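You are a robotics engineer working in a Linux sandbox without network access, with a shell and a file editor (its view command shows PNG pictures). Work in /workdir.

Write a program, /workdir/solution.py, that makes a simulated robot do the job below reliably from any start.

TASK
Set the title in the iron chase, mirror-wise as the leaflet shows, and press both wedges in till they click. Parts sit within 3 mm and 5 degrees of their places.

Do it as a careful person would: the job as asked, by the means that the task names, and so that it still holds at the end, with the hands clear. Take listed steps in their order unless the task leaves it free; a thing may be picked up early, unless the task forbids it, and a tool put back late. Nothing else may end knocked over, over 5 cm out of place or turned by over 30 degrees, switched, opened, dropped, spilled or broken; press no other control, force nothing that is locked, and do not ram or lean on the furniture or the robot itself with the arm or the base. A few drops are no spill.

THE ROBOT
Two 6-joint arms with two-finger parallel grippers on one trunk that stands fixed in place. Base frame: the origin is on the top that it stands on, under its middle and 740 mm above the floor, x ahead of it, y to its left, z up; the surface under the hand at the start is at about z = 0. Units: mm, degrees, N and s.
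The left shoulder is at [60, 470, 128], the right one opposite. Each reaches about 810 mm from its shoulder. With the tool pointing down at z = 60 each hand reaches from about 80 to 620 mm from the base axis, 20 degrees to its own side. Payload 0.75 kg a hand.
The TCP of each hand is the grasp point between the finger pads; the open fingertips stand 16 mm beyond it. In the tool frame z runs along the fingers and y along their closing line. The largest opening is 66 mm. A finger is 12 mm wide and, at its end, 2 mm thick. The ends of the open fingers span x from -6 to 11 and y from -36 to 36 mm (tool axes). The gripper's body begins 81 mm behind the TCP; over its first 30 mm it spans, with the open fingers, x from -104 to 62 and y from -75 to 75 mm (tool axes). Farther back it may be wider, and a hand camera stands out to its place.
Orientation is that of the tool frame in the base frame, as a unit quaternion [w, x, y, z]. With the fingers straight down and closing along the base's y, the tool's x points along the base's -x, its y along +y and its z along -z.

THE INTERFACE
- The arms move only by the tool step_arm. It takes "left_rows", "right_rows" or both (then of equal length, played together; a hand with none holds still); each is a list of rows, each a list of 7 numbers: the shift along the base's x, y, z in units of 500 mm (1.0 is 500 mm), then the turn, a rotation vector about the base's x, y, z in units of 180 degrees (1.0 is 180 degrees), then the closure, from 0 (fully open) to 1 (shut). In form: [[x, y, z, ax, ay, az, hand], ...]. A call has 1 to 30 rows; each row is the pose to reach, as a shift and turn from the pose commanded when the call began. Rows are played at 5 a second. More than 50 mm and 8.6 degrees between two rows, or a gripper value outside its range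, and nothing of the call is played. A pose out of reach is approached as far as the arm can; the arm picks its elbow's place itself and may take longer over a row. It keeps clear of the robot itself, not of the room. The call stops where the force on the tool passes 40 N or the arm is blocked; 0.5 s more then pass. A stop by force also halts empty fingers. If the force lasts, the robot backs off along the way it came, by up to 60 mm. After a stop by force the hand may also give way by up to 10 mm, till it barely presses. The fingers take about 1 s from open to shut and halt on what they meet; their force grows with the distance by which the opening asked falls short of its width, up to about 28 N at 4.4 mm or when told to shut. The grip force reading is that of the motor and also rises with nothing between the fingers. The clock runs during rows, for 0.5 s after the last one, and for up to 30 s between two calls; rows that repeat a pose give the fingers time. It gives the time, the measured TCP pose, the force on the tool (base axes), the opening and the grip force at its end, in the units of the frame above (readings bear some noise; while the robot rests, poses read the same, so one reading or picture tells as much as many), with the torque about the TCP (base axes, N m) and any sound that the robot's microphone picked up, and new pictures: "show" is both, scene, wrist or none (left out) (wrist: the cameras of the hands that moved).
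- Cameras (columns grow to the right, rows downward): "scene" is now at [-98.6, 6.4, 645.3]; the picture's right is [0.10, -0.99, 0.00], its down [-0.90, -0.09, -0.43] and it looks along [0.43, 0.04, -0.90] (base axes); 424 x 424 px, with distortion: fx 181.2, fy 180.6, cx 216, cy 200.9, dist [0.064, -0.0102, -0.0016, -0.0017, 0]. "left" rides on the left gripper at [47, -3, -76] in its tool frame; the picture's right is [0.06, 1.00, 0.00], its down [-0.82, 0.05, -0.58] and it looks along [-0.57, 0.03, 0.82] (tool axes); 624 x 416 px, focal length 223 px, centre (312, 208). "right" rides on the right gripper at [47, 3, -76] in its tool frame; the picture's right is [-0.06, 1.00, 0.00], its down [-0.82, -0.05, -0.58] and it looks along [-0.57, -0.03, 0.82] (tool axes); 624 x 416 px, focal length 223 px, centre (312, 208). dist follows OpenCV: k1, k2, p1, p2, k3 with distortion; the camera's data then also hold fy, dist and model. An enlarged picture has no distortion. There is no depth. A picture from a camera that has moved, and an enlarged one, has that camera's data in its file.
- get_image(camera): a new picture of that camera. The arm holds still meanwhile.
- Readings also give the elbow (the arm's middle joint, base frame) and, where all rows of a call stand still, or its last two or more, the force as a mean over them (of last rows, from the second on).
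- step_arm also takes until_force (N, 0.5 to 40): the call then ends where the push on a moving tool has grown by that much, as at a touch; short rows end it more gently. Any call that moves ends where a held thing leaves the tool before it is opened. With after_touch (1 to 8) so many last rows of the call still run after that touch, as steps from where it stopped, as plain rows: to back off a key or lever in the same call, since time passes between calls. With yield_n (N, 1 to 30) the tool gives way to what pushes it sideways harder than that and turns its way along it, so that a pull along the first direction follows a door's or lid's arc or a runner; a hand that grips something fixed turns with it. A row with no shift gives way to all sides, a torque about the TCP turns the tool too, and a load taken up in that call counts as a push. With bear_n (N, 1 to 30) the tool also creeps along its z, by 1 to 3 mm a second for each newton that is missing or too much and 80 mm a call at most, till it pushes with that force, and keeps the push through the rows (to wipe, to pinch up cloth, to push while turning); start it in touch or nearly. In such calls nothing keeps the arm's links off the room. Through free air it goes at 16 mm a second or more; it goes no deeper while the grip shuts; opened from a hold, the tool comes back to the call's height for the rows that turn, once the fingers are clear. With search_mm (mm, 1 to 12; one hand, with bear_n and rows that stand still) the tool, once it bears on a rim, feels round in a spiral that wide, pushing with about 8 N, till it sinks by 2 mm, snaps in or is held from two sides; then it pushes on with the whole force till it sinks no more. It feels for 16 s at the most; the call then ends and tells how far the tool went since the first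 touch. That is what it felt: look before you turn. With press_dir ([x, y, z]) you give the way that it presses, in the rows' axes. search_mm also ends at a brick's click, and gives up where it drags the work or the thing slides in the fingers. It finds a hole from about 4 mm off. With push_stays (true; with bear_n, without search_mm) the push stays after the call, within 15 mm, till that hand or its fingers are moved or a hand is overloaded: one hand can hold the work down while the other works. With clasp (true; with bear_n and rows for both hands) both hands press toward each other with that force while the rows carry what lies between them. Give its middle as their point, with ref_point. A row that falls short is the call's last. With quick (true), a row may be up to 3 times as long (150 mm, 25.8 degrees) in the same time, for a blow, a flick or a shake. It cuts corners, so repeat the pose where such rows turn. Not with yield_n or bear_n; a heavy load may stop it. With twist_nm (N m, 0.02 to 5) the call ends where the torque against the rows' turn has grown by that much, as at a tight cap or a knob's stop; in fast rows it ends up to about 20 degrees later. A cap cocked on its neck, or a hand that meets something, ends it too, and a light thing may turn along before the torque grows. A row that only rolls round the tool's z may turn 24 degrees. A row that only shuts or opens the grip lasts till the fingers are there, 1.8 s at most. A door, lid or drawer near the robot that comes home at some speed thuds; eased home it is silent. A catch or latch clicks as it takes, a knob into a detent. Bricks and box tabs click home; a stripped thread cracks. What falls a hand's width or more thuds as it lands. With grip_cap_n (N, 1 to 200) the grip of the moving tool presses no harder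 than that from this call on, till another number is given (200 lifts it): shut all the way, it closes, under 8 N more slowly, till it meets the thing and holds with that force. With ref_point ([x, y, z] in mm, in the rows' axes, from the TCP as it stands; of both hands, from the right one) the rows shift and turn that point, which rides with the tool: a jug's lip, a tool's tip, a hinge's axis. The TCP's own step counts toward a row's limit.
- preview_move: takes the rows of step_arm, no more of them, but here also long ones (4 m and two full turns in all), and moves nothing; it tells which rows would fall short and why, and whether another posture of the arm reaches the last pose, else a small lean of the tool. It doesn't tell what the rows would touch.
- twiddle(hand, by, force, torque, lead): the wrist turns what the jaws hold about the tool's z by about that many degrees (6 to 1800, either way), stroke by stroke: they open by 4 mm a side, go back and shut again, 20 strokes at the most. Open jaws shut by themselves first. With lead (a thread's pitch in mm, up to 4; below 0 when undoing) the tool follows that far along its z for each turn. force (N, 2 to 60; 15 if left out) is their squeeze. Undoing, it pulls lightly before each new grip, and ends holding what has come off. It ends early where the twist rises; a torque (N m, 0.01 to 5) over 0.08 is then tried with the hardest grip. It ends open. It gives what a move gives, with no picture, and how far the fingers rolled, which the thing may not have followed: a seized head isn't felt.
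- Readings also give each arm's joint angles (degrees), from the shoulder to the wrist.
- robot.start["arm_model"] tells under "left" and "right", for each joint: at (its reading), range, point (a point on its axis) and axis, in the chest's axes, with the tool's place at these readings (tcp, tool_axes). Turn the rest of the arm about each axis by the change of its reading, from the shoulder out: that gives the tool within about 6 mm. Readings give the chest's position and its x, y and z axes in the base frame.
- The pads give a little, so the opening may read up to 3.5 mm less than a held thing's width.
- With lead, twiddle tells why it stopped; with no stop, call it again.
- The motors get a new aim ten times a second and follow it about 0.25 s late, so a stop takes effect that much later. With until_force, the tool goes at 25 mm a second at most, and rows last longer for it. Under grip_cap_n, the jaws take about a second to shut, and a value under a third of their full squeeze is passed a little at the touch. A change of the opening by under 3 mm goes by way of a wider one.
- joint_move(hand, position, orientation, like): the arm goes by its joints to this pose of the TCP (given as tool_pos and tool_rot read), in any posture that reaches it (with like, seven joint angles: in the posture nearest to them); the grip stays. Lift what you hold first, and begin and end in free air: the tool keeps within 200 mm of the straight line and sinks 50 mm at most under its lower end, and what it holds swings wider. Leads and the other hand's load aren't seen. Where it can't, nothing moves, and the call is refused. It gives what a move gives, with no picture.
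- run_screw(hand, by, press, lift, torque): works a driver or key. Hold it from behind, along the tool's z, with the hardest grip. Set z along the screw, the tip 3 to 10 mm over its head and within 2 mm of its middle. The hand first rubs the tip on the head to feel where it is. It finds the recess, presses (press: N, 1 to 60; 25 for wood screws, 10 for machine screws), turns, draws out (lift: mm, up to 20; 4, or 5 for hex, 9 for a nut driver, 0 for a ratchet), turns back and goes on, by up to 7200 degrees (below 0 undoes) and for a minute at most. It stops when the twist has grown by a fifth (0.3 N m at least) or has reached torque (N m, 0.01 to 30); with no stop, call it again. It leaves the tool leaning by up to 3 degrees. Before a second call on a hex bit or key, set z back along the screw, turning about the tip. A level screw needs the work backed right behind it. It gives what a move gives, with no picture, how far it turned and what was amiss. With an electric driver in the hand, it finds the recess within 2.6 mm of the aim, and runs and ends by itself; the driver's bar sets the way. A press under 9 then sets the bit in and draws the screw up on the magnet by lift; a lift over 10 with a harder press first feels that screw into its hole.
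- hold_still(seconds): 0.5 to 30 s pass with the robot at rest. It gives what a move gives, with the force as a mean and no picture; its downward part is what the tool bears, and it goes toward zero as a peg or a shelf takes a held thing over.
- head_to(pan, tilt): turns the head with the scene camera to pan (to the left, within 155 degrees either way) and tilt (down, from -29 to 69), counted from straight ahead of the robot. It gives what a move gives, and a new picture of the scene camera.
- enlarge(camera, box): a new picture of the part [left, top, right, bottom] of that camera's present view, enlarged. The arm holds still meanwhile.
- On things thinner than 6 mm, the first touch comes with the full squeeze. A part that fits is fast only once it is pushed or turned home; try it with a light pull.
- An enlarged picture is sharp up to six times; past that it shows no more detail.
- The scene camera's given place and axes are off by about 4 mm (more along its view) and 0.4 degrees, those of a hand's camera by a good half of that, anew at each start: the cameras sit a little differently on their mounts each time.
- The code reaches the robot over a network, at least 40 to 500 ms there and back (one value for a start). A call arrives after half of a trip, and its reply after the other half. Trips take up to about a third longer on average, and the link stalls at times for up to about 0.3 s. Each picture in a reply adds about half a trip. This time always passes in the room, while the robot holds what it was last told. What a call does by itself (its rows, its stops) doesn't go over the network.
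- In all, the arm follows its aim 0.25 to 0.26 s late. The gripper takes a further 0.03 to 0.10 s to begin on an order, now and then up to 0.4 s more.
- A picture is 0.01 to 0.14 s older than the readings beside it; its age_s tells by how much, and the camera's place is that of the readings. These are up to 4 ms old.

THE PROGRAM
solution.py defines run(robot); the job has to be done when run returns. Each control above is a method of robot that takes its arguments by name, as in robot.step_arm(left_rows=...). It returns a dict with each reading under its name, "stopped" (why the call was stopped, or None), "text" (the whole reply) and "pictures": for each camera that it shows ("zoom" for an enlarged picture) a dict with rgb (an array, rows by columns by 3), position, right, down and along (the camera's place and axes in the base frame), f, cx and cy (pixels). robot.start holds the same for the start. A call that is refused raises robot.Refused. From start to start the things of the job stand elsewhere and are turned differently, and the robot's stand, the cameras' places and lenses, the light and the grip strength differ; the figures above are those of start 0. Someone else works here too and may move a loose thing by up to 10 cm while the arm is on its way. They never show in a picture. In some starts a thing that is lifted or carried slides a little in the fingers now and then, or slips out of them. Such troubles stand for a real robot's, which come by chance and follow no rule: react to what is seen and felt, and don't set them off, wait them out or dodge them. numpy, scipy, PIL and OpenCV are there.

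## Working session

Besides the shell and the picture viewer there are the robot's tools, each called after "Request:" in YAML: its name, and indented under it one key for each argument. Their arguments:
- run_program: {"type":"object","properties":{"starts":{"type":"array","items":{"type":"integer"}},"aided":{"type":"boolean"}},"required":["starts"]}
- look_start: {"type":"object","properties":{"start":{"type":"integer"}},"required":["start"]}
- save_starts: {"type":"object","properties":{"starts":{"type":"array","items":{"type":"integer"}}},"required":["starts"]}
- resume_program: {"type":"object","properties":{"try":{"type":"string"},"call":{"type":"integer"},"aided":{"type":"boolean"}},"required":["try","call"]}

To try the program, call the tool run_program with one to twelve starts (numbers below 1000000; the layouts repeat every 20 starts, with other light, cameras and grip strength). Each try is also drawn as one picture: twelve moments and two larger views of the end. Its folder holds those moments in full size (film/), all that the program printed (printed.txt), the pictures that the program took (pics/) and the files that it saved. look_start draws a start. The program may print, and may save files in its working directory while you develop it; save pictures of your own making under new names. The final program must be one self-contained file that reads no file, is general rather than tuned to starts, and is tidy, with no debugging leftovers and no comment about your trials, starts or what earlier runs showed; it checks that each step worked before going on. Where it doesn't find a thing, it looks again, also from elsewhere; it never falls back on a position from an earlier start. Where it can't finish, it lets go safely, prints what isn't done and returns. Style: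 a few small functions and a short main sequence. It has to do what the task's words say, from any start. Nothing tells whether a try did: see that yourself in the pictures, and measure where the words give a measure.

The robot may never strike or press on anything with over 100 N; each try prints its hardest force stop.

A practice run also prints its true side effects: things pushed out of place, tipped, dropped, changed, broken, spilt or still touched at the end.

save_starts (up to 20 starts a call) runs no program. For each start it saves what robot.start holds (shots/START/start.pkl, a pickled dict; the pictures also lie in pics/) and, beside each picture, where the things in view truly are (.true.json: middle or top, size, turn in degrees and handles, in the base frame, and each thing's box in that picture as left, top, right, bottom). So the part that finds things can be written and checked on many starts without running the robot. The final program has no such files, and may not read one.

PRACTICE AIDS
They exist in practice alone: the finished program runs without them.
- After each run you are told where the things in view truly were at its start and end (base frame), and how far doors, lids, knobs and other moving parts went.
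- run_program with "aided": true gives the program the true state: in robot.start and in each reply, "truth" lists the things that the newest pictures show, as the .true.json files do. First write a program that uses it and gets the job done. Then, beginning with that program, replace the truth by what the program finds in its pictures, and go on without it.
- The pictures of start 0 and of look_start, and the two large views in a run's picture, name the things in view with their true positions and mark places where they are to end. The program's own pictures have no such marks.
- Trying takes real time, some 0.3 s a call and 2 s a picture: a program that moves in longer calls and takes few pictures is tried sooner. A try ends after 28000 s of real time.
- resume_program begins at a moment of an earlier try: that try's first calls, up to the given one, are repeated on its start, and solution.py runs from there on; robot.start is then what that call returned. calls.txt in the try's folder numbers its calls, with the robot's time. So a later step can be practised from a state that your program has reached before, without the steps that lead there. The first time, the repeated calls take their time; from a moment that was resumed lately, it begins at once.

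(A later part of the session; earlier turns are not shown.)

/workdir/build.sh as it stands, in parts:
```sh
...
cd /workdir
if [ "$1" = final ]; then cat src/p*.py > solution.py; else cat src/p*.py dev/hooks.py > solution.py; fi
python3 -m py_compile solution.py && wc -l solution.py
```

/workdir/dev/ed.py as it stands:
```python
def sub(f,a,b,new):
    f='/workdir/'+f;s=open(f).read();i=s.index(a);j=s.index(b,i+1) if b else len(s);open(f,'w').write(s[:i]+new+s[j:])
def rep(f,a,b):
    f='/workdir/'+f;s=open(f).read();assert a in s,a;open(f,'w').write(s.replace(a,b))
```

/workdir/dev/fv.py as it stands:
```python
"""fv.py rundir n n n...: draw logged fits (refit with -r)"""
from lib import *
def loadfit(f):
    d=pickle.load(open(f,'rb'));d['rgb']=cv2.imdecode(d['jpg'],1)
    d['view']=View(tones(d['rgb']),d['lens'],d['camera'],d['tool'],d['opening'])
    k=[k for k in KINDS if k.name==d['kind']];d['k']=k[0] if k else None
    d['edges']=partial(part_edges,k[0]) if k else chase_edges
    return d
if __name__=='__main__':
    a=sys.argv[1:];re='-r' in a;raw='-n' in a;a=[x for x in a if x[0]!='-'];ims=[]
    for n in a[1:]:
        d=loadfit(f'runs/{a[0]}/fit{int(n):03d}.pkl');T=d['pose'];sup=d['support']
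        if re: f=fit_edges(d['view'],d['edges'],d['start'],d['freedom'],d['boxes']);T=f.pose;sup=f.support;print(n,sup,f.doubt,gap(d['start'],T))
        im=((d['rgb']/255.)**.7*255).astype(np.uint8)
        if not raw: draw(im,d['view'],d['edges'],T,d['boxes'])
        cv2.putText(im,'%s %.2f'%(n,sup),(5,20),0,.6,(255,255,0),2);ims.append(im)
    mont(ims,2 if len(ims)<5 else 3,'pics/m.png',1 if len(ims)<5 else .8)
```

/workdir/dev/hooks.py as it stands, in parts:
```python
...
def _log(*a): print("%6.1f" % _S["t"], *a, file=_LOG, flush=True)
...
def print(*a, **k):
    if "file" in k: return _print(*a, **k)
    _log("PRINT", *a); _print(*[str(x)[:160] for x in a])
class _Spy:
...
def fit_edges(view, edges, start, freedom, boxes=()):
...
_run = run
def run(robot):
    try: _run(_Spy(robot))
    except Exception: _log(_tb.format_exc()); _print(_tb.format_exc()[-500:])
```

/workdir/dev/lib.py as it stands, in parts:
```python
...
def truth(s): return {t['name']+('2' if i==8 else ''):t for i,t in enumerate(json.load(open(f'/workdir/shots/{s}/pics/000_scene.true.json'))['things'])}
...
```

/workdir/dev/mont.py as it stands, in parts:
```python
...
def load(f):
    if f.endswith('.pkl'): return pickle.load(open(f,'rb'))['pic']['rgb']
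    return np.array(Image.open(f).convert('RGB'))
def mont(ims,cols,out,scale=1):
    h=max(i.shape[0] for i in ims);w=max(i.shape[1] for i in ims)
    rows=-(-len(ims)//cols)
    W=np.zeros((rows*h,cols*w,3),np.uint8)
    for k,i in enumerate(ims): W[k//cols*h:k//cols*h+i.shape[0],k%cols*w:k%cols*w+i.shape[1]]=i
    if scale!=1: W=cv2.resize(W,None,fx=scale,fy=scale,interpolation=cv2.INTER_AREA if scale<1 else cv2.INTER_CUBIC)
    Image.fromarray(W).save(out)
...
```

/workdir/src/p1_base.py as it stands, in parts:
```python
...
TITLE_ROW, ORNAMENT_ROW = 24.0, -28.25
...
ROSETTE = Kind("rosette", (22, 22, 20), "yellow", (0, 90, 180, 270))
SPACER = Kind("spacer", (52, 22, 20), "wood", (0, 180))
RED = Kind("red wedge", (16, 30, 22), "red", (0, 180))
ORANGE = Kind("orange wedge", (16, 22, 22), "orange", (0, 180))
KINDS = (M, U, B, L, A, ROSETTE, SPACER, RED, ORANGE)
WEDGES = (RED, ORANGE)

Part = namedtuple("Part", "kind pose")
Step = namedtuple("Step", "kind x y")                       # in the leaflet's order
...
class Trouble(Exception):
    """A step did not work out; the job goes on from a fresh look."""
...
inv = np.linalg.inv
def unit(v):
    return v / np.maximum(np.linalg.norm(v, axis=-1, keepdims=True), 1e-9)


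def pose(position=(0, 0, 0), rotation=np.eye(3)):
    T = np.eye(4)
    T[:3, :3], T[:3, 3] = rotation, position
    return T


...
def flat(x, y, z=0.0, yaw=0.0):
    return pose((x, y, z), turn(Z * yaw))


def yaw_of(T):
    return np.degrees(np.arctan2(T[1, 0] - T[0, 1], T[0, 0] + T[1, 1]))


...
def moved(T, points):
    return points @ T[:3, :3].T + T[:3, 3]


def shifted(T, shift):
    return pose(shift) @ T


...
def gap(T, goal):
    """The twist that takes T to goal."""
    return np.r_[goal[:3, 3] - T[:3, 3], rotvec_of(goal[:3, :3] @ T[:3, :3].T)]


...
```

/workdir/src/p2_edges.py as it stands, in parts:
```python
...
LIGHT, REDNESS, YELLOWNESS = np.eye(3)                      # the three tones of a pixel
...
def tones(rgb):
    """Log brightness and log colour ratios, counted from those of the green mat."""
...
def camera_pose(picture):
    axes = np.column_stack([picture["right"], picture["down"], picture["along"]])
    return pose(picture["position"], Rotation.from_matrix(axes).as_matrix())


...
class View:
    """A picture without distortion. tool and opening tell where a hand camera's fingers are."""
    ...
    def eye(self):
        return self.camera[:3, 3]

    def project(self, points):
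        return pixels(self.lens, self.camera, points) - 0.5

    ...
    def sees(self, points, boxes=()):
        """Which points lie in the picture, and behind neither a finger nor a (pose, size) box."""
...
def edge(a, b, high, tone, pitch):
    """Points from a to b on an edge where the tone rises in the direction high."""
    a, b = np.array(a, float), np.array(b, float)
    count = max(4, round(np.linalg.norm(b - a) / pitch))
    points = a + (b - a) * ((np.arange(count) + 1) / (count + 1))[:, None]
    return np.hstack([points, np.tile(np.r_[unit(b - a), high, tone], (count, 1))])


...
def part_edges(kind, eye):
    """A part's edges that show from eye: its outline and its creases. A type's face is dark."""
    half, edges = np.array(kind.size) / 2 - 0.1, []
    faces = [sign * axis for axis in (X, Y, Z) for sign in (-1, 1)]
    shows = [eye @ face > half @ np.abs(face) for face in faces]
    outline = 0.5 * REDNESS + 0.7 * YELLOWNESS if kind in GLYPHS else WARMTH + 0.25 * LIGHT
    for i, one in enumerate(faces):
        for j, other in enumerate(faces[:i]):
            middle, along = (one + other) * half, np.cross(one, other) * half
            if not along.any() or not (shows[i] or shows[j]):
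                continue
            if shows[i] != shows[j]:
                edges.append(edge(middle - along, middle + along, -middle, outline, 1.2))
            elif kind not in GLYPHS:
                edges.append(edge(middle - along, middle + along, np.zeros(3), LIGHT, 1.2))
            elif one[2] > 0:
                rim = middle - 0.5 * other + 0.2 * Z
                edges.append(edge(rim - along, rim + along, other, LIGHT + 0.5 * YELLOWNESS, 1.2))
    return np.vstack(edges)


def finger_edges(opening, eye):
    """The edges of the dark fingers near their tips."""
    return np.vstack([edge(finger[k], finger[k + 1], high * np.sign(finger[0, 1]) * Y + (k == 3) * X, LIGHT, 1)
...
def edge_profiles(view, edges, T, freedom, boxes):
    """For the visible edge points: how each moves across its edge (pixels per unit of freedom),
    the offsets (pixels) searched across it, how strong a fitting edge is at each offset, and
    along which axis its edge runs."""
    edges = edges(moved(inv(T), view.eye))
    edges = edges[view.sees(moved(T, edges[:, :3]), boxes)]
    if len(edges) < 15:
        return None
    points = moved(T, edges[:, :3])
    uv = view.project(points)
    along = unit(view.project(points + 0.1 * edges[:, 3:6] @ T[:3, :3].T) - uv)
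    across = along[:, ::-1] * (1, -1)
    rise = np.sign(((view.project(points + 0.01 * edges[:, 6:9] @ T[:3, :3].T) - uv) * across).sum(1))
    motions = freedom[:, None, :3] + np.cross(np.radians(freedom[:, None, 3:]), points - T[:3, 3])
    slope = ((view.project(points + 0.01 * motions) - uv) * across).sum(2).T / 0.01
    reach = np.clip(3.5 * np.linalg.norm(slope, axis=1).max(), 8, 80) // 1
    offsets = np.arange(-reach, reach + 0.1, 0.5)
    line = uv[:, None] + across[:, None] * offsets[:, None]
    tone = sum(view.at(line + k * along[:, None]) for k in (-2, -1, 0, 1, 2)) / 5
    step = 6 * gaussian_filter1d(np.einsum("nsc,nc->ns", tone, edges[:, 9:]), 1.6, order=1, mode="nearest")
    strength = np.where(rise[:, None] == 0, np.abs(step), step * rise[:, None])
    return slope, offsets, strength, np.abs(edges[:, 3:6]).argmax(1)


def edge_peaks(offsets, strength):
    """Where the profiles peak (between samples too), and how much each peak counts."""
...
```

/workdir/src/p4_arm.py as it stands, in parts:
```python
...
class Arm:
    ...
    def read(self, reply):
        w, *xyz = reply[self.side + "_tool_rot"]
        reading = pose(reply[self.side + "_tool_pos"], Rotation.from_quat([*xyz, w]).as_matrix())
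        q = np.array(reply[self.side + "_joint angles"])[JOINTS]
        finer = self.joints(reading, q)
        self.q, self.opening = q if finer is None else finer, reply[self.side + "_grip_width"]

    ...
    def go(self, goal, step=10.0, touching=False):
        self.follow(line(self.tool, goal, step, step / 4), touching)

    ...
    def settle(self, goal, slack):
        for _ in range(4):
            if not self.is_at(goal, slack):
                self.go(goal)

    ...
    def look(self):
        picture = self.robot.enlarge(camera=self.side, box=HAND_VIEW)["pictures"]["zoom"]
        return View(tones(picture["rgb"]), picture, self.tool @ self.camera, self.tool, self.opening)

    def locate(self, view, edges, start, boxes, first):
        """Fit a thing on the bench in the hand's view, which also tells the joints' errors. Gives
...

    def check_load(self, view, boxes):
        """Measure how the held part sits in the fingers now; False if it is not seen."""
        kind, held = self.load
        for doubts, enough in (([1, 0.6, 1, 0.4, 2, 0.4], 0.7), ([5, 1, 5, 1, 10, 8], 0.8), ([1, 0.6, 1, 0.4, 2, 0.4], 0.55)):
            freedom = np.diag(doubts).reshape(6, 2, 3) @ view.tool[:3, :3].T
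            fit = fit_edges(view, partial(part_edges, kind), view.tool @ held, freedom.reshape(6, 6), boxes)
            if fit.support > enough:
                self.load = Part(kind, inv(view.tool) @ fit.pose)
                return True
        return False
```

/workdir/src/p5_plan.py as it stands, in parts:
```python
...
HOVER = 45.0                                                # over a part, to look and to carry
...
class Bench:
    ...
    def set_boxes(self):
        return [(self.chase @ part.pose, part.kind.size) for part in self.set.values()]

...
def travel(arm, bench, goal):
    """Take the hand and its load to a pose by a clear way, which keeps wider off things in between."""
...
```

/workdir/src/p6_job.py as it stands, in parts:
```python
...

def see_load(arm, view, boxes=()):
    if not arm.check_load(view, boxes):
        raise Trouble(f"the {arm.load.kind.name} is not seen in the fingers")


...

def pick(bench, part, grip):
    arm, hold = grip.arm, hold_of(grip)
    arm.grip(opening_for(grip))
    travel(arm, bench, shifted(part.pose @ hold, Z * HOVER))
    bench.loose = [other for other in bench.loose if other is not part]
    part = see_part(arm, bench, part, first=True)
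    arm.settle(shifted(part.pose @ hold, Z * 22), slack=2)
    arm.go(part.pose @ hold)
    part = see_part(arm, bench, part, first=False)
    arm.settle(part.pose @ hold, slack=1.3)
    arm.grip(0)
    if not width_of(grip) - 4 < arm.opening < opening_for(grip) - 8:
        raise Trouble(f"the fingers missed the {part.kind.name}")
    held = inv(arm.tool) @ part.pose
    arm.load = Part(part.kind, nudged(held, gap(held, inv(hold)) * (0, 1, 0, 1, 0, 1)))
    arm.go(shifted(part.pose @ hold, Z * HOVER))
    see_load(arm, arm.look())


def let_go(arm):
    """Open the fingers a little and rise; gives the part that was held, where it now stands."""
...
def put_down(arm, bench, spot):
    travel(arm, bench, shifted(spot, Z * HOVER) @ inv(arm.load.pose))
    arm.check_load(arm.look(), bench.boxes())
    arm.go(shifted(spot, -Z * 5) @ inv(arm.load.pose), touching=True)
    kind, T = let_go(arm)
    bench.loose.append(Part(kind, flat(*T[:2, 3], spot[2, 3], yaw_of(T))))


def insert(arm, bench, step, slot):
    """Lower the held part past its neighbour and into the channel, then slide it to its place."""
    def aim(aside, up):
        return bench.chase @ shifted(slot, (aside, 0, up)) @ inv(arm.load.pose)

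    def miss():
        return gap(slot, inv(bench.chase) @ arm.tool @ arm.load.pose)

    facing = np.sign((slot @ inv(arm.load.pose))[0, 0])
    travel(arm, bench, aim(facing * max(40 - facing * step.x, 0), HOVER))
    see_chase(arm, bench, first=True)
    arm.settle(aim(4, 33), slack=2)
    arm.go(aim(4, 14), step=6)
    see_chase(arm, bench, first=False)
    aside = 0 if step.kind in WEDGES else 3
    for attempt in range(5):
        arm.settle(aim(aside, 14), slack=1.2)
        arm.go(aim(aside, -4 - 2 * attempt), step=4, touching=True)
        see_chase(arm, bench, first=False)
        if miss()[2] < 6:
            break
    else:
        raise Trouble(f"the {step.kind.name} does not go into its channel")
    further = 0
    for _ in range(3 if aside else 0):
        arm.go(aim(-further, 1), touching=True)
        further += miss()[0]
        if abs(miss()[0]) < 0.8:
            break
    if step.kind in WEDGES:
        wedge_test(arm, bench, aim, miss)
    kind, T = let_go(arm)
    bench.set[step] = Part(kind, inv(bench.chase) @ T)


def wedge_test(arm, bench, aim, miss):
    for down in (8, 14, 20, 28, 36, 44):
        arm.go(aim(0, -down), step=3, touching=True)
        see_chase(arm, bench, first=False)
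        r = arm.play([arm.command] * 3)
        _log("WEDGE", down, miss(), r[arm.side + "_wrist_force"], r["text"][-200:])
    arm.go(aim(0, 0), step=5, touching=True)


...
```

```bash
cd /workdir; grep -E "PLAN|INSERT|SEE_CH|PRINT|wedge" runs/017_start0/log.txt | cut -c1-170 | head -48; n=$(grep "fit.*red wedge" runs/017_start0/log.txt | awk '{print $3}' | head -4 | tr '\n' ' '); python3 dev/fv.py 017_start0 $n
```

```text
  13.4 PRINT to do: 10
  13.4 PLAN call 11 cpu 0.7 ('letter M', 'right', 0, 0, 'direct')
  59.2 SEE_CHASE call 25 cpu 0.4 est [-58.9  19.7  65.5] yaw 0.6 true [-59.4  19.1  63.5] yaw 1.0
  66.4 SEE_CHASE call 29 cpu 0.7 est [-53.2  24.2  31.9] yaw -0.4 true [-53.2  23.9  30.5] yaw 0.0
  75.7 SEE_CHASE call 34 cpu 0.4 est [-56.8  24.1  19.9] yaw -0.3 true [-57.2  24.   18.5] yaw 0.0
  84.3 INSERT call 38 cpu 2.2 ('off slot', array([0.3, 0.2, 2.3, 0.1, 0. , 0.1]), 'err', array([-0.3,  0.4, -1. , -0.4,  1.7, -2.9]))
  84.3 PLAN call 38 cpu 1.1 ('letter U', 'left', 0, 0, 'direct')
 125.3 SEE_CHASE call 53 cpu 0.5 est [-32.7  31.7  64.4] yaw -4.1 true [-33.9  31.2  63.5] yaw -4.0
 134.3 SEE_CHASE call 58 cpu 0.4 est [-27.2  24.1  34.3] yaw 0.0 true [-27.2  24.   33.5] yaw 0.0
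 139.7 SEE_CHASE call 61 cpu 0.3 est [-27.5  24.7  19.1] yaw 0.1 true [-27.1  25.   18.5] yaw 0.0
 148.5 INSERT call 65 cpu 1.9 ('off slot', array([-0.2,  0.6,  0.9, -0.3, -0.2,  0.1]), 'err', array([ 0.2,  0.3,  0.1, -2.6,  0.5, -5.2]))
 148.5 PLAN call 65 cpu 0.6 ('letter B', 'right', 0, -12, 'direct')
 212.3 SEE_CHASE call 88 cpu 0.7 est [-55.   34.1  52.2] yaw 0.2 true [-54.9  32.9  51.5] yaw 1.0
 222.7 SEE_CHASE call 93 cpu 0.4 est [-3.1 25.6 32.5] yaw -0.3 true [-3.1 25.1 31.5] yaw 0.0
 228.0 SEE_CHASE call 96 cpu 0.4 est [-2.7 23.8 19.3] yaw -0.1 true [-2.2 24.1 18.5] yaw 0.0
 238.6 INSERT call 101 cpu 2.7 ('off slot', array([ 3.1,  0.4,  1.6,  0.7, -0.6,  0.8]), 'err', array([-0.4,  0.5, -1. ,  0.3,  1.5, -3.8]))
 238.6 PLAN call 101 cpu 0.9 ('letter L', 'left', 0, 0, 'direct')
 276.6 SEE_CHASE call 115 cpu 0.4 est [-32.   26.8  64.3] yaw -2.4 true [-33.1  26.2  63.5] yaw -2.0
 284.8 SEE_CHASE call 119 cpu 0.3 est [20.2 24.7 33.7] yaw 0.1 true [19.9 24.3 32.5] yaw 1.0
 288.3 SEE_CHASE call 121 cpu 0.3 est [20.1 24.7 19. ] yaw 0.1 true [19.9 24.3 18.5] yaw 1.0
 296.8 INSERT call 125 cpu 1.8 ('off slot', array([ 0.7,  0.6,  1.4,  0.1,  0.1, -0.2]), 'err', array([ 0.3,  0.3,  0.1, -2.6,  0.6, -5.4]))
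 296.8 PLAN call 125 cpu 1.1 ('letter A', 'left', 180, 0, 'direct')
 329.2 SEE_CHASE call 137 cpu 0.5 est [41.7 19.9 61.1] yaw -0.3 true [41.7 20.6 59.5] yaw 0.0
 334.8 SEE_CHASE call 140 cpu 0.5 est [44.7 23.8 33.3] yaw 0.0 true [43.9 24.5 29.5] yaw 0.0
 338.6 SEE_CHASE call 142 cpu 0.6 est [44.  24.2 22.1] yaw -0.1 true [43.9 25.5 18.5] yaw 0.0
 349.3 INSERT call 147 cpu 2.3 ('off slot', array([ 2. ,  0.3,  4.2, -0.3, -0.1, -0.7]), 'err', array([ 0.2,  0.3, -0. , -2.1,  0.2, -5.1]))
 349.3 PLAN call 147 cpu 1.0 ('red wedge', 'left', 0, 0, 'direct')
 356.6   fit 53 red wedge  sup 0.77 doubt [0.2 0.1 0.6] chg [-2.8 -1.4  1.2 -0.2 -0.1  1.5]
 361.8   fit 54 red wedge  sup 0.49 doubt [0.2 0.1 0.3] chg [-0.3 -0.5 -0.3 -0.1  0.  -0.2]
 361.8 PRINT Looking again: the red wedge is not where it was
 375.3 PRINT to do: 5
 375.3 PLAN call 164 cpu 1.3 ('red wedge', 'left', 0, 0, 'direct')
 397.8   fit 55 red wedge  sup 0.68 doubt [0.2 0.1 0.6] chg [-2.7 -0.1 -0.2  0.   0.1  1.1]
 403.0   fit 56 red wedge  sup 0.49 doubt [0.2 0.1 0.3] chg [-0.2 -0.6  0.  -0.1  0.  -0.1]
 403.0 PRINT Looking again: the red wedge is not where it was
 416.7 PRINT to do: 5
 416.7 PLAN call 181 cpu 1.1 ('red wedge', 'left', 0, 0, 'direct')
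 437.7   fit 57 red wedge  sup 0.68 doubt [0.2 0.1 0.6] chg [-1.7  0.1  0.3 -0.  -0.1  0.9]
 442.6   fit 58 red wedge  sup 0.51 doubt [0.2 0.1 0.3] chg [-0.3 -0.5 -0.5 -0.   0.  -0.1]
 442.6 PRINT Looking again: the red wedge is not where it was
 456.8 PRINT to do: 5
 456.8 PLAN call 198 cpu 1.1 ('red wedge', 'left', 0, 0, 'direct')
 477.9   fit 59 red wedge  sup 0.68 doubt [0.2 0.1 0.6] chg [-1.7  0.3 -0.1  0.1 -0.1  0.7]
 483.3   fit 60 red wedge  sup 0.51 doubt [0.2 0.1 0.3] chg [-0.2 -0.5 -0.6 -0.1  0.  -0.1]
 483.3 PRINT Looking again: the red wedge is not where it was
 496.9 PRINT to do: 5
 496.9 PLAN call 215 cpu 1.2 ('red wedge', 'left', 0, 0, 'direct')
 518.3   fit 61 red wedge  sup 0.73 doubt [0.2 0.1 0.6] chg [-1.1  0.1 -0.2  0.  -0.2  0.5]
```

View /workdir/pics/m.png

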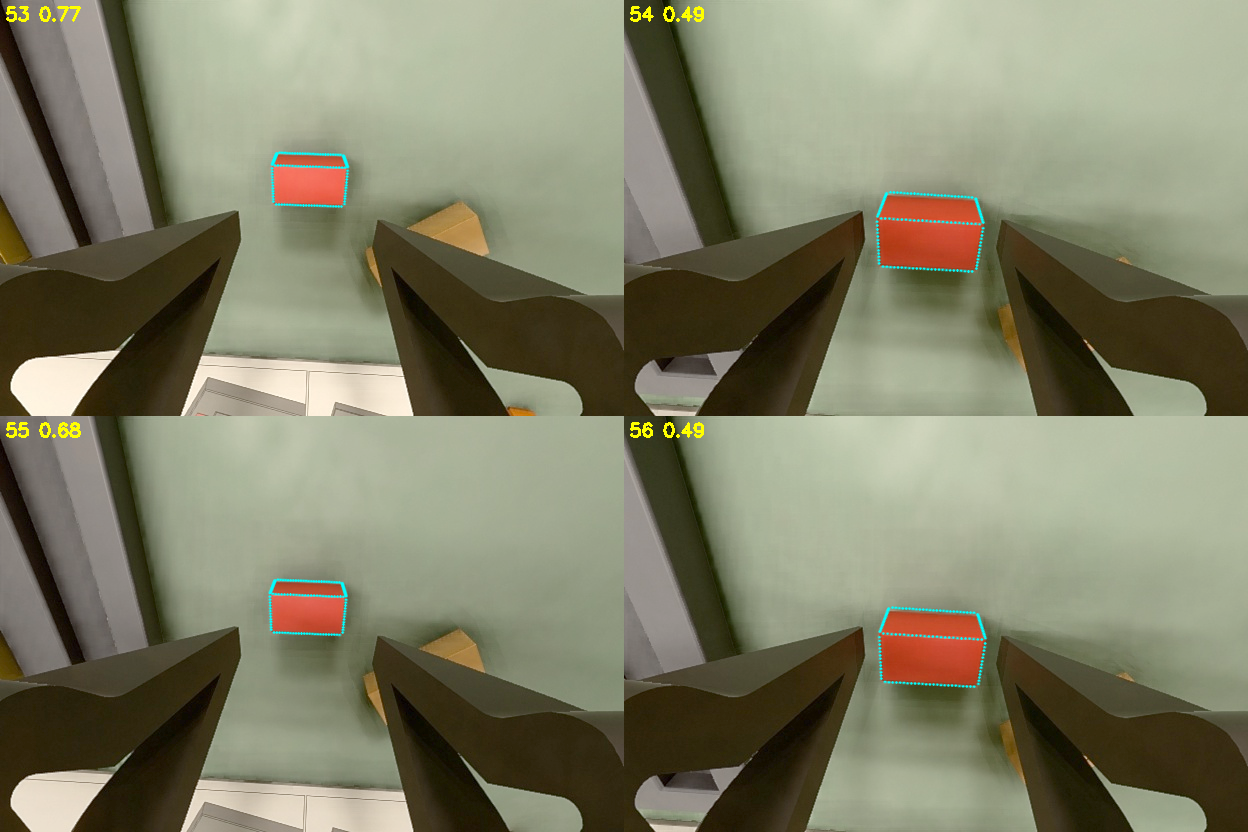

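```bash
cd /workdir; grep -B12 "INSERT call 147" runs/017_start0/log.txt | cut -c1-150; grep -B8 "INSERT call 101" runs/017_start0/log.txt | cut -c1-150;  cat > dev/z3.py <<'E'
from fv import *
d=loadfit(sys.argv[1]);v=d['view'];T=d['pose'];E=d['edges'](moved(inv(T),v.eye));E=E[v.sees(moved(T,E[:,:3]),d['boxes'])]
slope,off,st,ax=edge_profiles(v,lambda e:E,T,np.eye(6)*.1,());wh,wo=edge_peaks(off,st);w=wo/(1+(wh/4)**2);k=w.argmax(1);r=np.arange(len(k));r,w=wh[r,k],wo[r,k]
P3=moved(T,E[:,:3]);uv=v.project(P3);al=unit(v.project(P3+.1*E[:,3:6]@T[:3,:3].T)-uv);ac=al[:,::-1]*(1,-1)
sg=np.sign(((uv-v.project(T[:3,3]))*ac).sum(1));key=[tuple(np.round(e[:3]*(1-abs(e[3:6]))).astype(int).tolist()) for e in E]
print('eye',moved(inv(T),v.eye))
for kk in sorted(set(key)): m=np.array([a==kk for a in key]);print(kk,m.sum(),'%+.1f px w %.1f'%(np.median((r*sg)[m]),np.median(w[m])))
E
python3 dev/z3.py runs/017_start0/fit054.pkl;  python3 dev/fv.py 017_start0 48 50 52 51
```

```text
 334.8   fit 48 chase  sup 0.78 doubt [0.1 0.1 0.2] chg [-0.8 -0.1 -0.2  0.   0.   0.1]
 334.8 SEE_CHASE call 140 cpu 0.5 est [44.7 23.8 33.3] yaw 0.0 true [43.9 24.5 29.5] yaw 0.0
 338.6   move left n 5 to [263.9 -23.4  27.1] miss [-0.  -0.1  7.7 -0.3 -0.3 -0.3] touch trim [0.06, -0.03] w 29.5
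 338.6   fit 49 letter A held sup 0.54 doubt [0.3 0.1 0.7] chg [-0.1  0.1 -0.1 -0.   0.3  0. ]
 338.6   fit 50 letter A held sup 0.62 doubt [0.3 0.2 0.5] chg [ 0.1  0.2  2.4  0.2 -4.1  0.1]
 338.6   fit 51 letter A held sup 0.54 doubt [0.3 0.1 0.7] chg [-0.1  0.1 -0.1 -0.   0.3  0. ]
 338.6   fit 52 chase  sup 0.73 doubt [0.1 0.1 0.2] chg [ 0.2 -0.1 -0.4 -0.  -0.  -0.2]
 338.6 SEE_CHASE call 142 cpu 0.6 est [44.  24.2 22.1] yaw -0.1 true [43.9 25.5 18.5] yaw 0.0
 341.6   move left n 1 to [266.9 -23.2  32.1] miss [-2.8 -0.4  3.2  0.2 -0.1 -0.1] touch trim [0.06, -0.03] w 29.5
 343.4   move left n 1 to [269.6 -23.   32.1] miss [-5.2 -0.8  3.2  0.4  0.1 -0.4] touch trim [0.06, -0.03] w 29.5
 345.2   move left n 1 to [272.1 -22.8  32.1] miss [-7.2 -0.9  3.2  0.3  0.1 -0.7] touch trim [0.06, -0.03] w 29.5
 349.3   move left n 4 to [268.7 -25.8  69.4] miss [ 2.   0.2 -1.4  0.  -0.1  0.3]  trim [0.01, -0.01] w 38.4
 349.3 INSERT call 147 cpu 2.3 ('off slot', array([ 2. ,  0.3,  4.2, -0.3, -0.1, -0.7]), 'err', array([ 0.2,  0.3, -0. , -2.1,  0.2, -5.1]))
 228.0   move right n 5 to [312.3 -19.6  37.3] miss [-0.3 -0.2  4.8  0.5 -0.2 -0.2] touch trim [-0.22, -0.04] w 29.5
 228.0   fit 30 letter B held sup 0.94 doubt [0.6 0.2 0.6] chg [-0.   0.   0.4 -0.   1.1  0. ]
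 228.0   fit 31 chase  sup 0.91 doubt [0.5 0.1 0.2] chg [-0.2 -0.1 -0.1 -0.   0.  -0. ]
 228.0 SEE_CHASE call 96 cpu 0.4 est [-2.7 23.8 19.3] yaw -0.1 true [-2.2 24.1 18.5] yaw 0.0
 230.9   move right n 1 to [314.9 -19.6  42.1] miss [-2.9 -0.2  0.8 -0.2  0.5  0.3] touch trim [-0.22, -0.04] w 29.5
 232.8   move right n 1 to [318.  -19.5  42.1] miss [-5.9 -0.2  0.5 -0.3  0.3  0.4] touch trim [-0.22, -0.04] w 29.5
 234.5   move right n 1 to [321.  -19.4  42.1] miss [-8.9 -0.2  0.5 -0.7  0.6  0.8] touch trim [-0.22, -0.04] w 29.5
 238.6   move right n 4 to [323.7 -20.2  78.8] miss [-0.1 -0.2  1.2  0.   0.1  0.5]  trim [-0.22, 0.03] w 38.2
 238.6 INSERT call 101 cpu 2.7 ('off slot', array([ 3.1,  0.4,  1.6,  0.7, -0.6,  0.8]), 'err', array([-0.4,  0.5, -1. ,  0.3,  1.5, -3.8]))
eye [-42.67  -0.94  90.61]
(-8, -15, 0) 18 -0.1 px w 1.0
(-8, 0, -11) 25 -3.4 px w 1.0
(-8, 0, 11) 25 -1.8 px w 0.6
(-8, 15, 0) 18 -0.3 px w 1.0
(0, -15, 11) 13 -0.3 px w 1.0
(0, 15, 11) 13 -0.3 px w 1.0
(8, 0, 11) 25 +0.6 px w 1.0
```

View /workdir/pics/m.png

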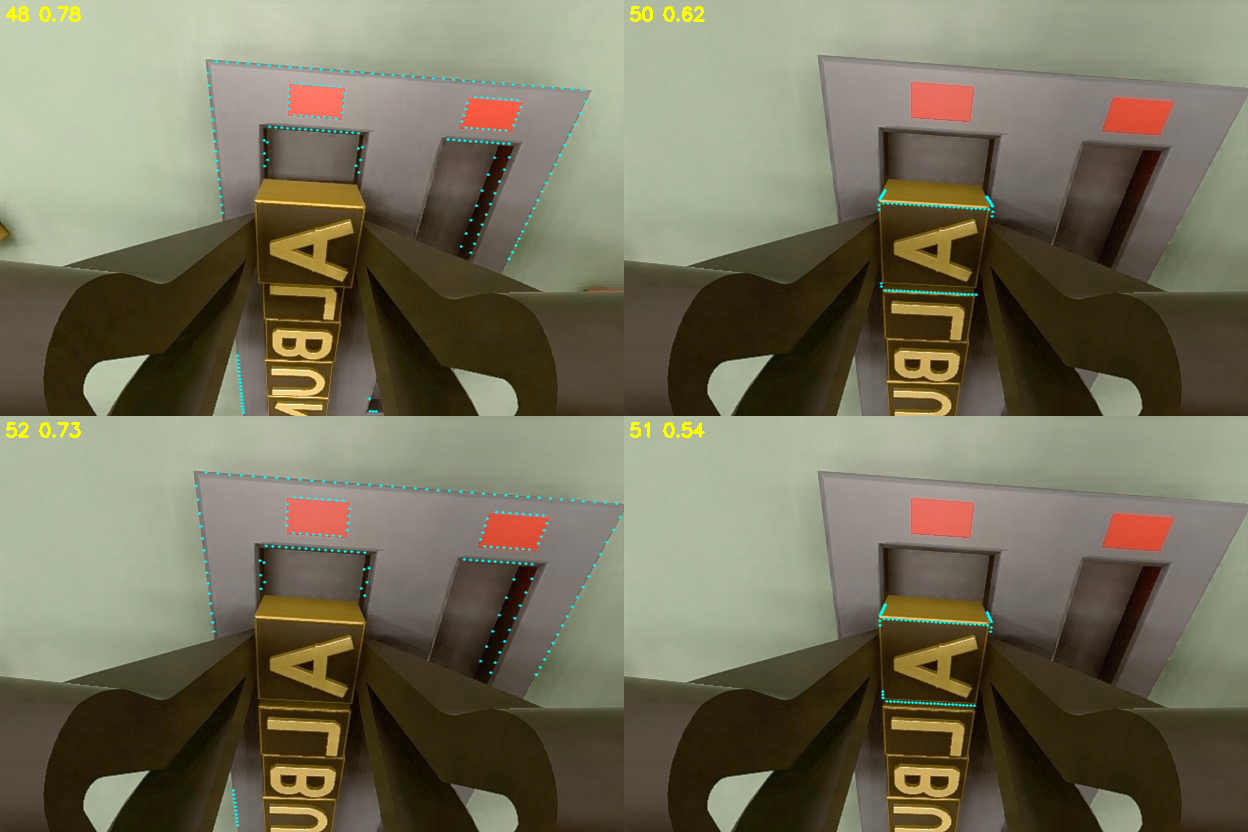

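```bash
cd /workdir; ls runs/005_start7/*.pkl runs/007_start7/O*.pkl | tr '\n' ' '; cat > dev/z2.py <<'E'
from fv import *
ims=[]
def crop(im,u,v,h,s): return cv2.resize(((im[v-h:v+h,u-h:u+h]/255.)**.7*255).astype(np.uint8),None,fx=s,fy=s,interpolation=cv2.INTER_CUBIC)
d=loadfit('runs/017_start0/fit054.pkl');ims.append(crop(d['rgb'],306,232,70,3))
for f in sorted(glob.glob('runs/005_start7/s*.pkl'))[6:]: ims.append(load(f)[:420,:420])
mont(ims,3,'pics/m.png',1)
E
python3 dev/z2.py
```

```text
runs/005_start7/A.pkl runs/005_start7/Az.pkl runs/005_start7/B.pkl runs/005_start7/Bz.pkl runs/005_start7/L.pkl runs/005_start7/Lz.pkl runs/005_start7/O.pkl runs/005_start7/Oz.pkl runs/005_start7/R.pkl runs/005_start7/Rz.pkl runs/005_start7/S.pkl runs/005_start7/Sz.pkl runs/005_start7/U.pkl runs/005_start7/Uz.pkl runs/005_start7/a.pkl runs/005_start7/a_0.pkl runs/005_start7/a_1.pkl runs/005_start7/a_2.pkl runs/005_start7/a_3.pkl runs/005_start7/b.pkl runs/005_start7/b_0.pkl runs/005_start7/b_1.pkl runs/005_start7/b_2.pkl runs/005_start7/b_3.pkl runs/005_start7/c.pkl runs/005_start7/c_0.pkl runs/005_start7/c_1.pkl runs/005_start7/c_2.pkl runs/005_start7/c_3.pkl runs/005_start7/d.pkl runs/005_start7/d_0.pkl runs/005_start7/d_1.pkl runs/005_start7/d_2.pkl runs/005_start7/d_3.pkl runs/005_start7/e.pkl runs/005_start7/f0.pkl runs/005_start7/f10.pkl runs/005_start7/f5.pkl runs/005_start7/f5a.pkl runs/005_start7/log.pkl runs/005_start7/s0.pkl runs/005_start7/s1.pkl runs/005_start7/s2.pkl runs/005_start7/s3.pkl runs/005_start7/s4.pkl runs/005_start7/s5.pkl runs/005_start7/s6.pkl runs/005_start7/s7.pkl runs/007_start7/O0.pkl runs/007_start7/O1.pkl runs/007_start7/O2.pkl runs/007_start7/O3.pkl runs/007_start7/O4.pkl runs/007_start7/O5.pkl runs/007_start7/O6.pkl 
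```

View /workdir/pics/m.png

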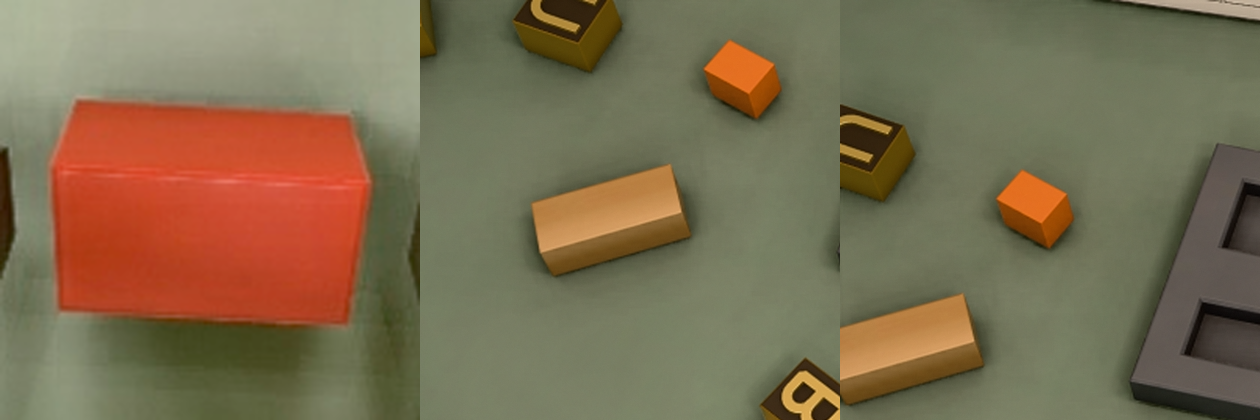

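```bash
cd /workdir; cat > dev/c3.py <<'E'
from fv import *
def model(kind,eye,tx,ty,h=22):
    E=part_edges(kind._replace(size=(*kind.size[:2],h)),eye).copy()
    s=(h/2-E[:,2])/h;E[:,0]*=1-s*tx/8;E[:,1]*=1-s*ty/(kind.size[1]/2);return E
def resid(v,E,T):
    E=E[v.sees(moved(T,E[:,:3]))];slope,off,st,ax=edge_profiles(v,lambda e:E,T,np.eye(6)*.1,())
    wh,wo=edge_peaks(off,st);w=wo/(1+(wh/4)**2);k=w.argmax(1);r=np.arange(len(k))
    return np.sqrt(np.average(wh[r,k].clip(-3,3)**2,weights=wo[r,k]))
D=[(d['k'],d['view'],d['pose']) for n in(53,54,56,58) for d in [loadfit(f'runs/017_start0/fit{n:03d}.pkl')]]
T7=truth(7)
for f in('s6','s7'):
    p=pickle.load(open(f'runs/005_start7/{f}.pkl','rb'))['pic'];t=T7['orange wedge'];v=View(tones(p['rgb']),p,camera_pose(p))
    P=fit_edges(v,partial(part_edges,ORANGE),flat(*t['centre'],t['yaw']),np.diag([4,4,.1,.1,.1,1.5])).pose;D.append((ORANGE,v,P))
for tx,ty in((0,0),(.5,0),(1,0),(1.5,0),(2,0),(2.5,0),(3,0),(1.5,.5),(2,.5),(2,1)):
    o=[]
    for k,v,P in D:
        f=fit_edges(v,lambda e:model(k,e,tx,ty),P,np.diag([1,1,1.5,.2,.2,1]));o.append('%.2f(%.1f)'%(resid(v,model(k,moved(inv(f.pose),v.eye),tx,ty),f.pose),f.pose[2,3]-P[2,3]))
    print(tx,ty,*o)
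E
python3 dev/c3.py
```

```text
0 0 0.75(0.1) 1.32(-0.0) 1.43(-0.0) 1.47(0.0) 1.40(0.1) 1.41(0.1)
0.5 0 0.27(0.3) 0.98(-0.3) 0.99(-0.2) 1.02(-0.3) 1.28(0.1) 1.30(0.1)
1 0 0.20(0.8) 0.92(0.2) 0.89(0.2) 0.84(0.3) 1.33(-0.0) 1.33(-0.0)
1.5 0 0.64(1.1) 1.04(-0.1) 1.00(-0.1) 0.91(-0.0) 1.51(-0.2) 1.53(-0.2)
2 0 1.18(1.0) 1.13(0.5) 1.16(0.6) 1.26(-0.0) 1.68(-0.2) 1.67(-0.3)
2.5 0 1.40(1.0) 1.53(-0.2) 1.58(-0.2) 1.65(-0.4) 2.01(0.5) 2.11(0.7)
3 0 1.39(1.0) 1.68(-0.4) 1.70(-0.4) 1.75(-0.4) 2.14(0.7) 2.14(0.7)
1.5 0.5 0.77(1.1) 1.30(-0.2) 1.23(-0.1) 1.15(-0.0) 1.41(-0.2) 1.41(-0.2)
2 0.5 1.32(1.0) 1.34(0.2) 1.47(-0.0) 1.41(0.0) 1.58(-0.2) 1.57(-0.3)
2 1 1.51(0.9) 1.60(0.1) 1.69(-0.0) 1.61(0.0) 1.57(-0.3) 1.56(-0.3)
```

```bash
cd /workdir; python3 - <<'E'
exec(open('dev/ed.py').read())
Ed='src/p2_edges.py'
rep(Ed,'''                edges.append(edge(rim - along, rim + along, other, LIGHT + 0.5 * YELLOWNESS, 1.2))
    return np.vstack(edges)
''','''                edges.append(edge(rim - along, rim + along, other, LIGHT + 0.5 * YELLOWNESS, 1.2))
    edges = np.vstack(edges)
    if kind in WEDGES:
        edges[:, 0] *= 1 - TAPER * (0.5 - edges[:, 2] / kind.size[2])
    return edges
''')
rep(Ed,'''    along which axis its edge runs."""''','''    along which axis its edge runs (-1 for a crease, which may be too faint to see)."""''')
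rep(Ed,'np.abs(edges[:, 3:6]).argmax(1)\n','np.where(rise == 0, -1, np.abs(edges[:, 3:6]).argmax(1))\n')
rep('src/p1_base.py','WEDGES = (RED, ORANGE)\n','WEDGES, TAPER = (RED, ORANGE), 0.1                          # a wedge is that much shorter at its foot\n')
sub('src/p1_base.py','STEPS = ','\n\ndef arc','''STEPS = (Step(M, -57.2, TITLE_ROW), Step(U, -30.2, TITLE_ROW), Step(B, -5.9, TITLE_ROW),
         Step(L, 16.4, TITLE_ROW), Step(A, 40.7, TITLE_ROW), Step(RED, 63.8, TITLE_ROW),
         Step(SPACER, -45.8, ORNAMENT_ROW), Step(ROSETTE, -8.7, ORNAMENT_ROW),
         Step(SPACER, 28.4, ORNAMENT_ROW), Step(ORANGE, 63.8, ORNAMENT_ROW))
''')
J='src/p6_job.py'
sub(J,'def see_load(','def pick(','''def see_load(arm, view):
    if not arm.check_load(view):
        raise Trouble(f"the {arm.load.kind.name} is not seen in the fingers")


def see_chase(arm, bench, first):
    """Measure the chase by the hand's camera; at the first look, the part in the fingers too."""
    view, boxes = arm.look(), bench.set_boxes()
    if arm.load:
        if first:
            see_load(arm, view)
        boxes.append((view.tool @ arm.load.pose, arm.load.kind.size))
    start = flat(*bench.chase[:2, 3], 0, yaw_of(bench.chase)) if first else bench.chase
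    found = arm.locate(view, chase_edges, start, boxes, first)
    if found is None:
        raise Trouble("the chase is not where it was")
    bench.chase = found
    return view


''')
rep(J,'arm.check_load(arm.look(), bench.boxes())','arm.check_load(arm.look())')
A='src/p4_arm.py'
rep(A,'def check_load(self, view, boxes)','def check_load(self, view)');rep(A,'freedom.reshape(6, 6), boxes)','freedom.reshape(6, 6))')
sub(J,'def insert(','def wedge_test','''def insert(arm, bench, step, slot):
    """Lower the held part past its neighbour, line it up just over the channel, and set it in."""
    def aim(aside, up):
        return bench.chase @ shifted(slot, (aside, 0, up)) @ inv(arm.load.pose)

    def miss():
        return gap(slot, inv(bench.chase) @ arm.tool @ arm.load.pose)

    facing = np.sign((slot @ inv(arm.load.pose))[0, 0])
    lookout = facing * max(40 - facing * step.x, 0)
    for attempt in range(6):
        if attempt % 2 == 0:
            travel(arm, bench, aim(lookout, HOVER))
            see_chase(arm, bench, first=True)
            arm.settle(aim(4, 33), slack=2)
            arm.go(aim(4, 15), step=6)
            see_chase(arm, bench, first=False)
        arm.settle(aim(0.4 * attempt, 15), slack=1)
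        arm.go(aim(0.4 * attempt, -3 - attempt), step=4, touching=True)
        see_chase(arm, bench, first=False)
        if miss()[2] < 6.5:
            break
        arm.go(aim(2, 15 if attempt % 2 == 0 else HOVER), step=6)
    else:
        raise Trouble(f"the {step.kind.name} does not go into its channel")
    if step.kind in WEDGES:
        wedge_test(arm, bench, aim, miss)
    kind, T = let_go(arm)
    bench.set[step] = Part(kind, inv(bench.chase) @ T)


''')
H='dev/hooks.py'
rep(H,'    try: _run(_Spy(robot))','''    spy = _Spy(robot)
    if robot.start.get("t", 1) > 0 or "arm_model" not in robot.start:
        _log("resumed", list(robot.start))
        spy.start = {**_pk.load(open("/workdir/shots/0/start.pkl", "rb")), **robot.start, **robot.hold_still(seconds=0.5)}
        spy.start["pictures"] = {c: robot.get_image(camera=c)["pictures"][c] for c in ("left", "right")}
    try: _run(spy)''')
E
./build.sh; grep -n "enlarge\|head_to" runs/017_start0/calls.txt | sed -n 38,50p; tail -2 runs/017_start0/calls.txt
```

```text
1168 solution.py
260:260 357.1 s enlarge
265:265 362.2 s enlarge
273:273 375.3 s head_to
274:274 376.0 s enlarge
275:275 376.8 s enlarge
276:276 377.6 s enlarge
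277:277 378.5 s enlarge
278:278 379.2 s enlarge
279:279 380.0 s enlarge
286:286 398.2 s enlarge
291:291 403.4 s enlarge
299:299 416.7 s head_to
300:300 417.3 s enlarge
375 534.4 s step_arm
376 535.7 s step_arm
```

Request:
resume_program:
  try: "017_start0"
  call: 272
  aided: true

```text
start 0: the program ran to its end; ended at 976 s after 405 calls; force stops 5, the hardest at 46 N; side effects: none; picture: runs/018_start0/film.png
truly, at the start (base frame, mm): iron chase middle [301.0, 1.0, 9.0], turned -178.0 degrees; letter m type middle [206.0, -116.0, 12.0], turned 74.0 degrees; letter u type middle [103.0, 127.0, 12.0], turned -96.0 degrees; letter b type middle [405.0, -217.0, 12.0], turned -53.0 degrees; letter l type middle [172.0, 89.0, 12.0], turned -72.0 degrees; letter a type middle [311.0, 399.0, 12.0], turned -150.0 degrees; rosette type middle [148.0, 17.0, 12.0], turned -90.0 degrees; wooden spacer middle [321.0, 187.0, 10.0], turned -51.0 degrees; wooden spacer middle [284.0, -178.0, 10.0], turned -70.0 degrees; red wedge middle [291.0, 125.0, 11.0], turned 5.0 degrees; orange wedge middle [464.0, 316.0, 11.0], turned 173.0 degrees; title leaflet middle [476.0, 41.0, 147.0], turned -90.0 degrees; green handle middle [375.0, -275.0, 45.0], turned -90.0 degrees; red handle middle [305.0, -275.0, 45.0], turned -90.0 degrees; blue handle middle [235.0, -275.0, 45.0], turned -90.0 degrees; white handle middle [335.0, -340.0, 45.0], turned -90.0 degrees
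truly, at the end (base frame, mm): iron chase middle [301.0, 0.0, 9.0], turned -177.0 degrees; letter m type middle [359.0, -21.0, 20.0], turned -177.0 degrees; letter u type middle [333.0, -23.0, 20.0], turned -177.0 degrees; letter b type middle [309.0, -24.0, 20.0], turned -177.0 degrees; letter l type middle [287.0, -25.0, 20.0], turned -177.0 degrees; letter a type middle [261.0, -26.0, 20.0], turned -177.0 degrees; rosette type middle [148.0, 17.0, 12.0], turned -90.0 degrees; wooden spacer middle [321.0, 187.0, 10.0], turned -51.0 degrees; wooden spacer middle [284.0, -178.0, 10.0], turned -70.0 degrees; red wedge middle [153.0, -65.0, 11.0], turned -2.0 degrees; orange wedge middle [464.0, 316.0, 11.0], turned 173.0 degrees; iron tool stand middle [310.0, -520.0, 17.0], turned -90.0 degrees; ferrule middle [225.0, -465.0, 7.0], turned -90.0 degrees; ferrule middle [225.0, -520.0, 7.0], turned -90.0 degrees; tool leaflet middle [481.0, -520.0, 147.0], turned -90.0 degrees; ferrule middle [225.0, -410.0, 7.0], turned -90.0 degrees
to do: 5
Looking again: the left arm stopped: stopped in row 13 (left hand): the force on the tool passed its limit at 45 N (the readings are from after the stop); the commanded pose i
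to do: 5
Looking again: the left arm stopped: stopped in row 13 (left hand): the force on the tool passed its limit at 42 N (the readings are from after the stop); the commanded pose i
to do: 5
Looking again: the left arm stopped: stopped in row 3 (left hand): the force on the tool passed its limit at 42 N (the readings are from after the stop); the commanded pose is
to do: 5
Looking again: the left arm stopped: stopped in row 13 (left hand): the force on the tool passed its limit at 46 N (the readings are from after the stop); the commanded pose i
to do: 5
Looking again: the left arm stopped: stopped in row 14 (left hand): the force on the tool passed its limit at 44 N (the readings are from after the stop); the commanded pose i
```

```bash
cd /workdir; cut -c1-420 runs/018_start0/log.txt | grep -v "fit.*chase" | sed -n 1,48p
```

```text
   0.0 resumed ['stopped', 'text', 't', 'left_tool_pos', 'left_tool_rot', 'left_wrist_force', 'left_mean force', 'left_moment', 'left_grip_width', 'left_grasp_force', 'left_joint angles', 'left_elbow', 'right_tool_pos', 'right_tool_rot', 'right_wrist_force', 'right_mean force', 'right_moment', 'right_grip_width', 'right_grasp_force', 'right_joint angles', 'right_elbow', "right joints allow a turn about the tool's z o
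   0.0 fingers 1.0 [ 2.4 -1.5 -1.3]
   0.0 fingers 1.0 [ 0.9  0.3 -1.3]
 371.3   move left n 2 to [270. 480. 240.] miss [ 1.   1.4 -1.2  0.   0.2  0.1]  trim [-0.1, 0.0] w 66.1
 374.3   move right n 1 to [ 270. -480.  240.] miss [ 0.8  0.1 -0.2  0.2  0.3  0.1]  trim [-0.11, 0.07] w 66.0
 375.8 enlarge keys ['stopped', 'text', '4.71 times; it has an f, cx and cy of its own', 'truth', 'pictures']
 375.8 PRINT to do: 5
 375.8 PLAN call 11 cpu 1.1 ('red wedge', 'left', 0, 0, 'direct')
 398.8   move left n 17 to [298.8 129.   72.5] miss [ 0.1 -1.3 -0.8  0.1 -0.1 -0.3]  trim [-0.29, 0.18] w 43.2
 398.8   fit 1 red wedge  sup 1.00 doubt [0.2 0.1 0.6] chg [-7.3 -7.7  3.5 -1.9  1.2  7.7]
 402.1   move left n 4 to [297.3 129.9  49.3] miss [-1.1  0.4  0.4  0.2  0.2  0.3]  trim [-0.27, 0.18] w 43.2
 404.4   move left n 3 to [297.3 129.9  27.3] miss [-0.4 -0.4  1.3 -0.1 -0.  -0.1]  trim [-0.23, 0.19] w 43.2
 404.4   fit 2 red wedge  sup 1.00 doubt [0.2 0.1 0.4] chg [-0.4 -0.3 -0.6 -0.   0.  -0.1]
 409.8   move left n 5 to [297.2 129.9  72.3] miss [ 0.4  0.3  0.5 -0.1 -0.2  0.1]  trim [-0.18, 0.15] w 29.0
 409.8   fit 3 red wedge held sup 1.00 doubt [0.3 0.2 0.6] chg [ 0.6 -0.1 -1.   0.1 -1.3 -0. ]
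 409.8 PICK call 20 cpu 1.1 ('held', array([-1. , -0.2,  1.2,  0. , -1.3,  0. ]), 'err', array([-0.1,  0.4,  0. , -2.3,  0.4, -4.8]))
 421.0   move left n 35 to [343.7 -17.4  81.7] miss [ 1.2  0.4  1.8 -0.  -0.2  0. ]  trim [-0.12, 0.28] w 29.0
 421.0   fit 4 red wedge held sup 1.00 doubt [0.2 0.2 0.6] chg [-0.2  0.1 -0.1 -0.   0.6 -0. ]
 421.0 SEE_CHASE call 23 cpu 0.4 est [-39.5  25.1  67.9] yaw -1.6 true [-40.1  25.4  67. ] yaw -1.0
 425.9   move left n 11 to [237.3 -23.4  69.8] miss [-0.6  0.8 -1.9  0.3  0.2 -0. ]  trim [-0.22, 0.21] w 29.0
 428.1   move left n 3 to [237.3 -23.4  51.8] miss [-0.2 -0.1  1.2 -0.1 -0.1  0.2]  trim [-0.17, 0.18] w 29.0
 428.1 SEE_CHASE call 26 cpu 0.2 est [67.5 24.4 33.9] yaw 0.4 true [66.9 25.7 34. ] yaw 1.0
 430.7   move left n 1 to [241.1 -23.   51.8] miss [-1.6 -0.6  0.3 -0.1 -0.   0.1]  trim [-0.14, 0.14] w 29.0
 432.4   move left n 1 to [241.1 -23.   51.8] miss [-1.6 -0.8  0.4 -0.1 -0.  -0.2]  trim [-0.13, 0.13] w 29.0
 434.3   move left n 1 to [241.1 -23.   51.8] miss [-1.5 -0.9  0.4 -0.1 -0.  -0.1]  trim [-0.12, 0.14] w 29.0
 436.1   move left n 1 to [241.1 -23.   51.8] miss [-1.3  0.5  0.2  0.1  0.1 -0.2]  trim [-0.12, 0.14] w 29.0
 438.6 REPLY step_arm None {'heard': 'snap'}
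 438.6   move left n 5 to [241.1 -23.   33.8] miss [-0.4  0.2  3.  -0.2  0.4 -0. ] touch trim [-0.12, 0.14] w 29.0
 438.6 SEE_CHASE call 32 cpu 0.1 est [64.3 23.9 19.5] yaw 0.1 true [63.9 24.8 19. ] yaw 0.0
 441.5   move left n 3 to [241.1 -22.9  28.7] miss [-0.4  0.1  8.4 -0.4  0.  -0. ] touch trim [-0.12, 0.14] w 29.0
 441.5 SEE_CHASE call 34 cpu 0.2 est [64.3 23.9 19.3] yaw 0.1 true [63.9 24.8 19. ] yaw 0.0
 443.9 WEDGE 8 [ 0.5 -0.1  0.2  0.3 -0.1  0.1] [-1.1, 3.3, 12.8] 2]
left joints allow a turn about the tool's z of: [70.0, -270.0]
chest position: [-0.0, -0.0, 127.9]
chest axes: [[1.0, 0.0, 0.0001], [0.0, 1.0, 0.0], [-0.0001, 0.0, 1.0]]
head pan, tilt: [0.1, 59.9]
 446.4   move left n 5 to [241.1 -22.8  22.7] miss [-0.5  0.2 14.1 -0.7 -0.1  0.1] touch trim [-0.12, 0.14] w 29.0
 446.4 SEE_CHASE call 37 cpu 0.1 est [64.1 24.  19.2] yaw 0.0 true [63.9 24.8 19. ] yaw 0.0
 448.7 WEDGE 14 [ 0.3  0.1  0.1  0.7  0.2 -0. ] [-0.4, 2.1, 17.0] 2]
left joints allow a turn about the tool's z of: [70.0, -270.0]
chest position: [-0.0, -0.0, 127.9]
chest axes: [[1.0, 0.0, 0.0001], [0.0, 1.0, 0.0], [-0.0001, 0.0, 1.0]]
head pan, tilt: [0.1, 59.9]
 451.9   move left n 7 to [241.  -22.8  16.7] miss [-0.2 -0.2 20.  -0.8 -0.2  0.1] touch trim [-0.12, 0.14] w 29.0
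 451.9 SEE_CHASE call 40 cpu 0.1 est [63.8 24.1 18.7] yaw 0.1 true [63.9 24.8 19. ] yaw 0.0
 454.2 WEDGE 20 [-0.2  0.1 -0.5  0.7  0.2  0.3] [-4.9, 13.5, 22.2] 2]
left joints allow a turn about the tool's z of: [70.0, -270.0]
chest position: [-0.0, -0.0, 127.9]
```

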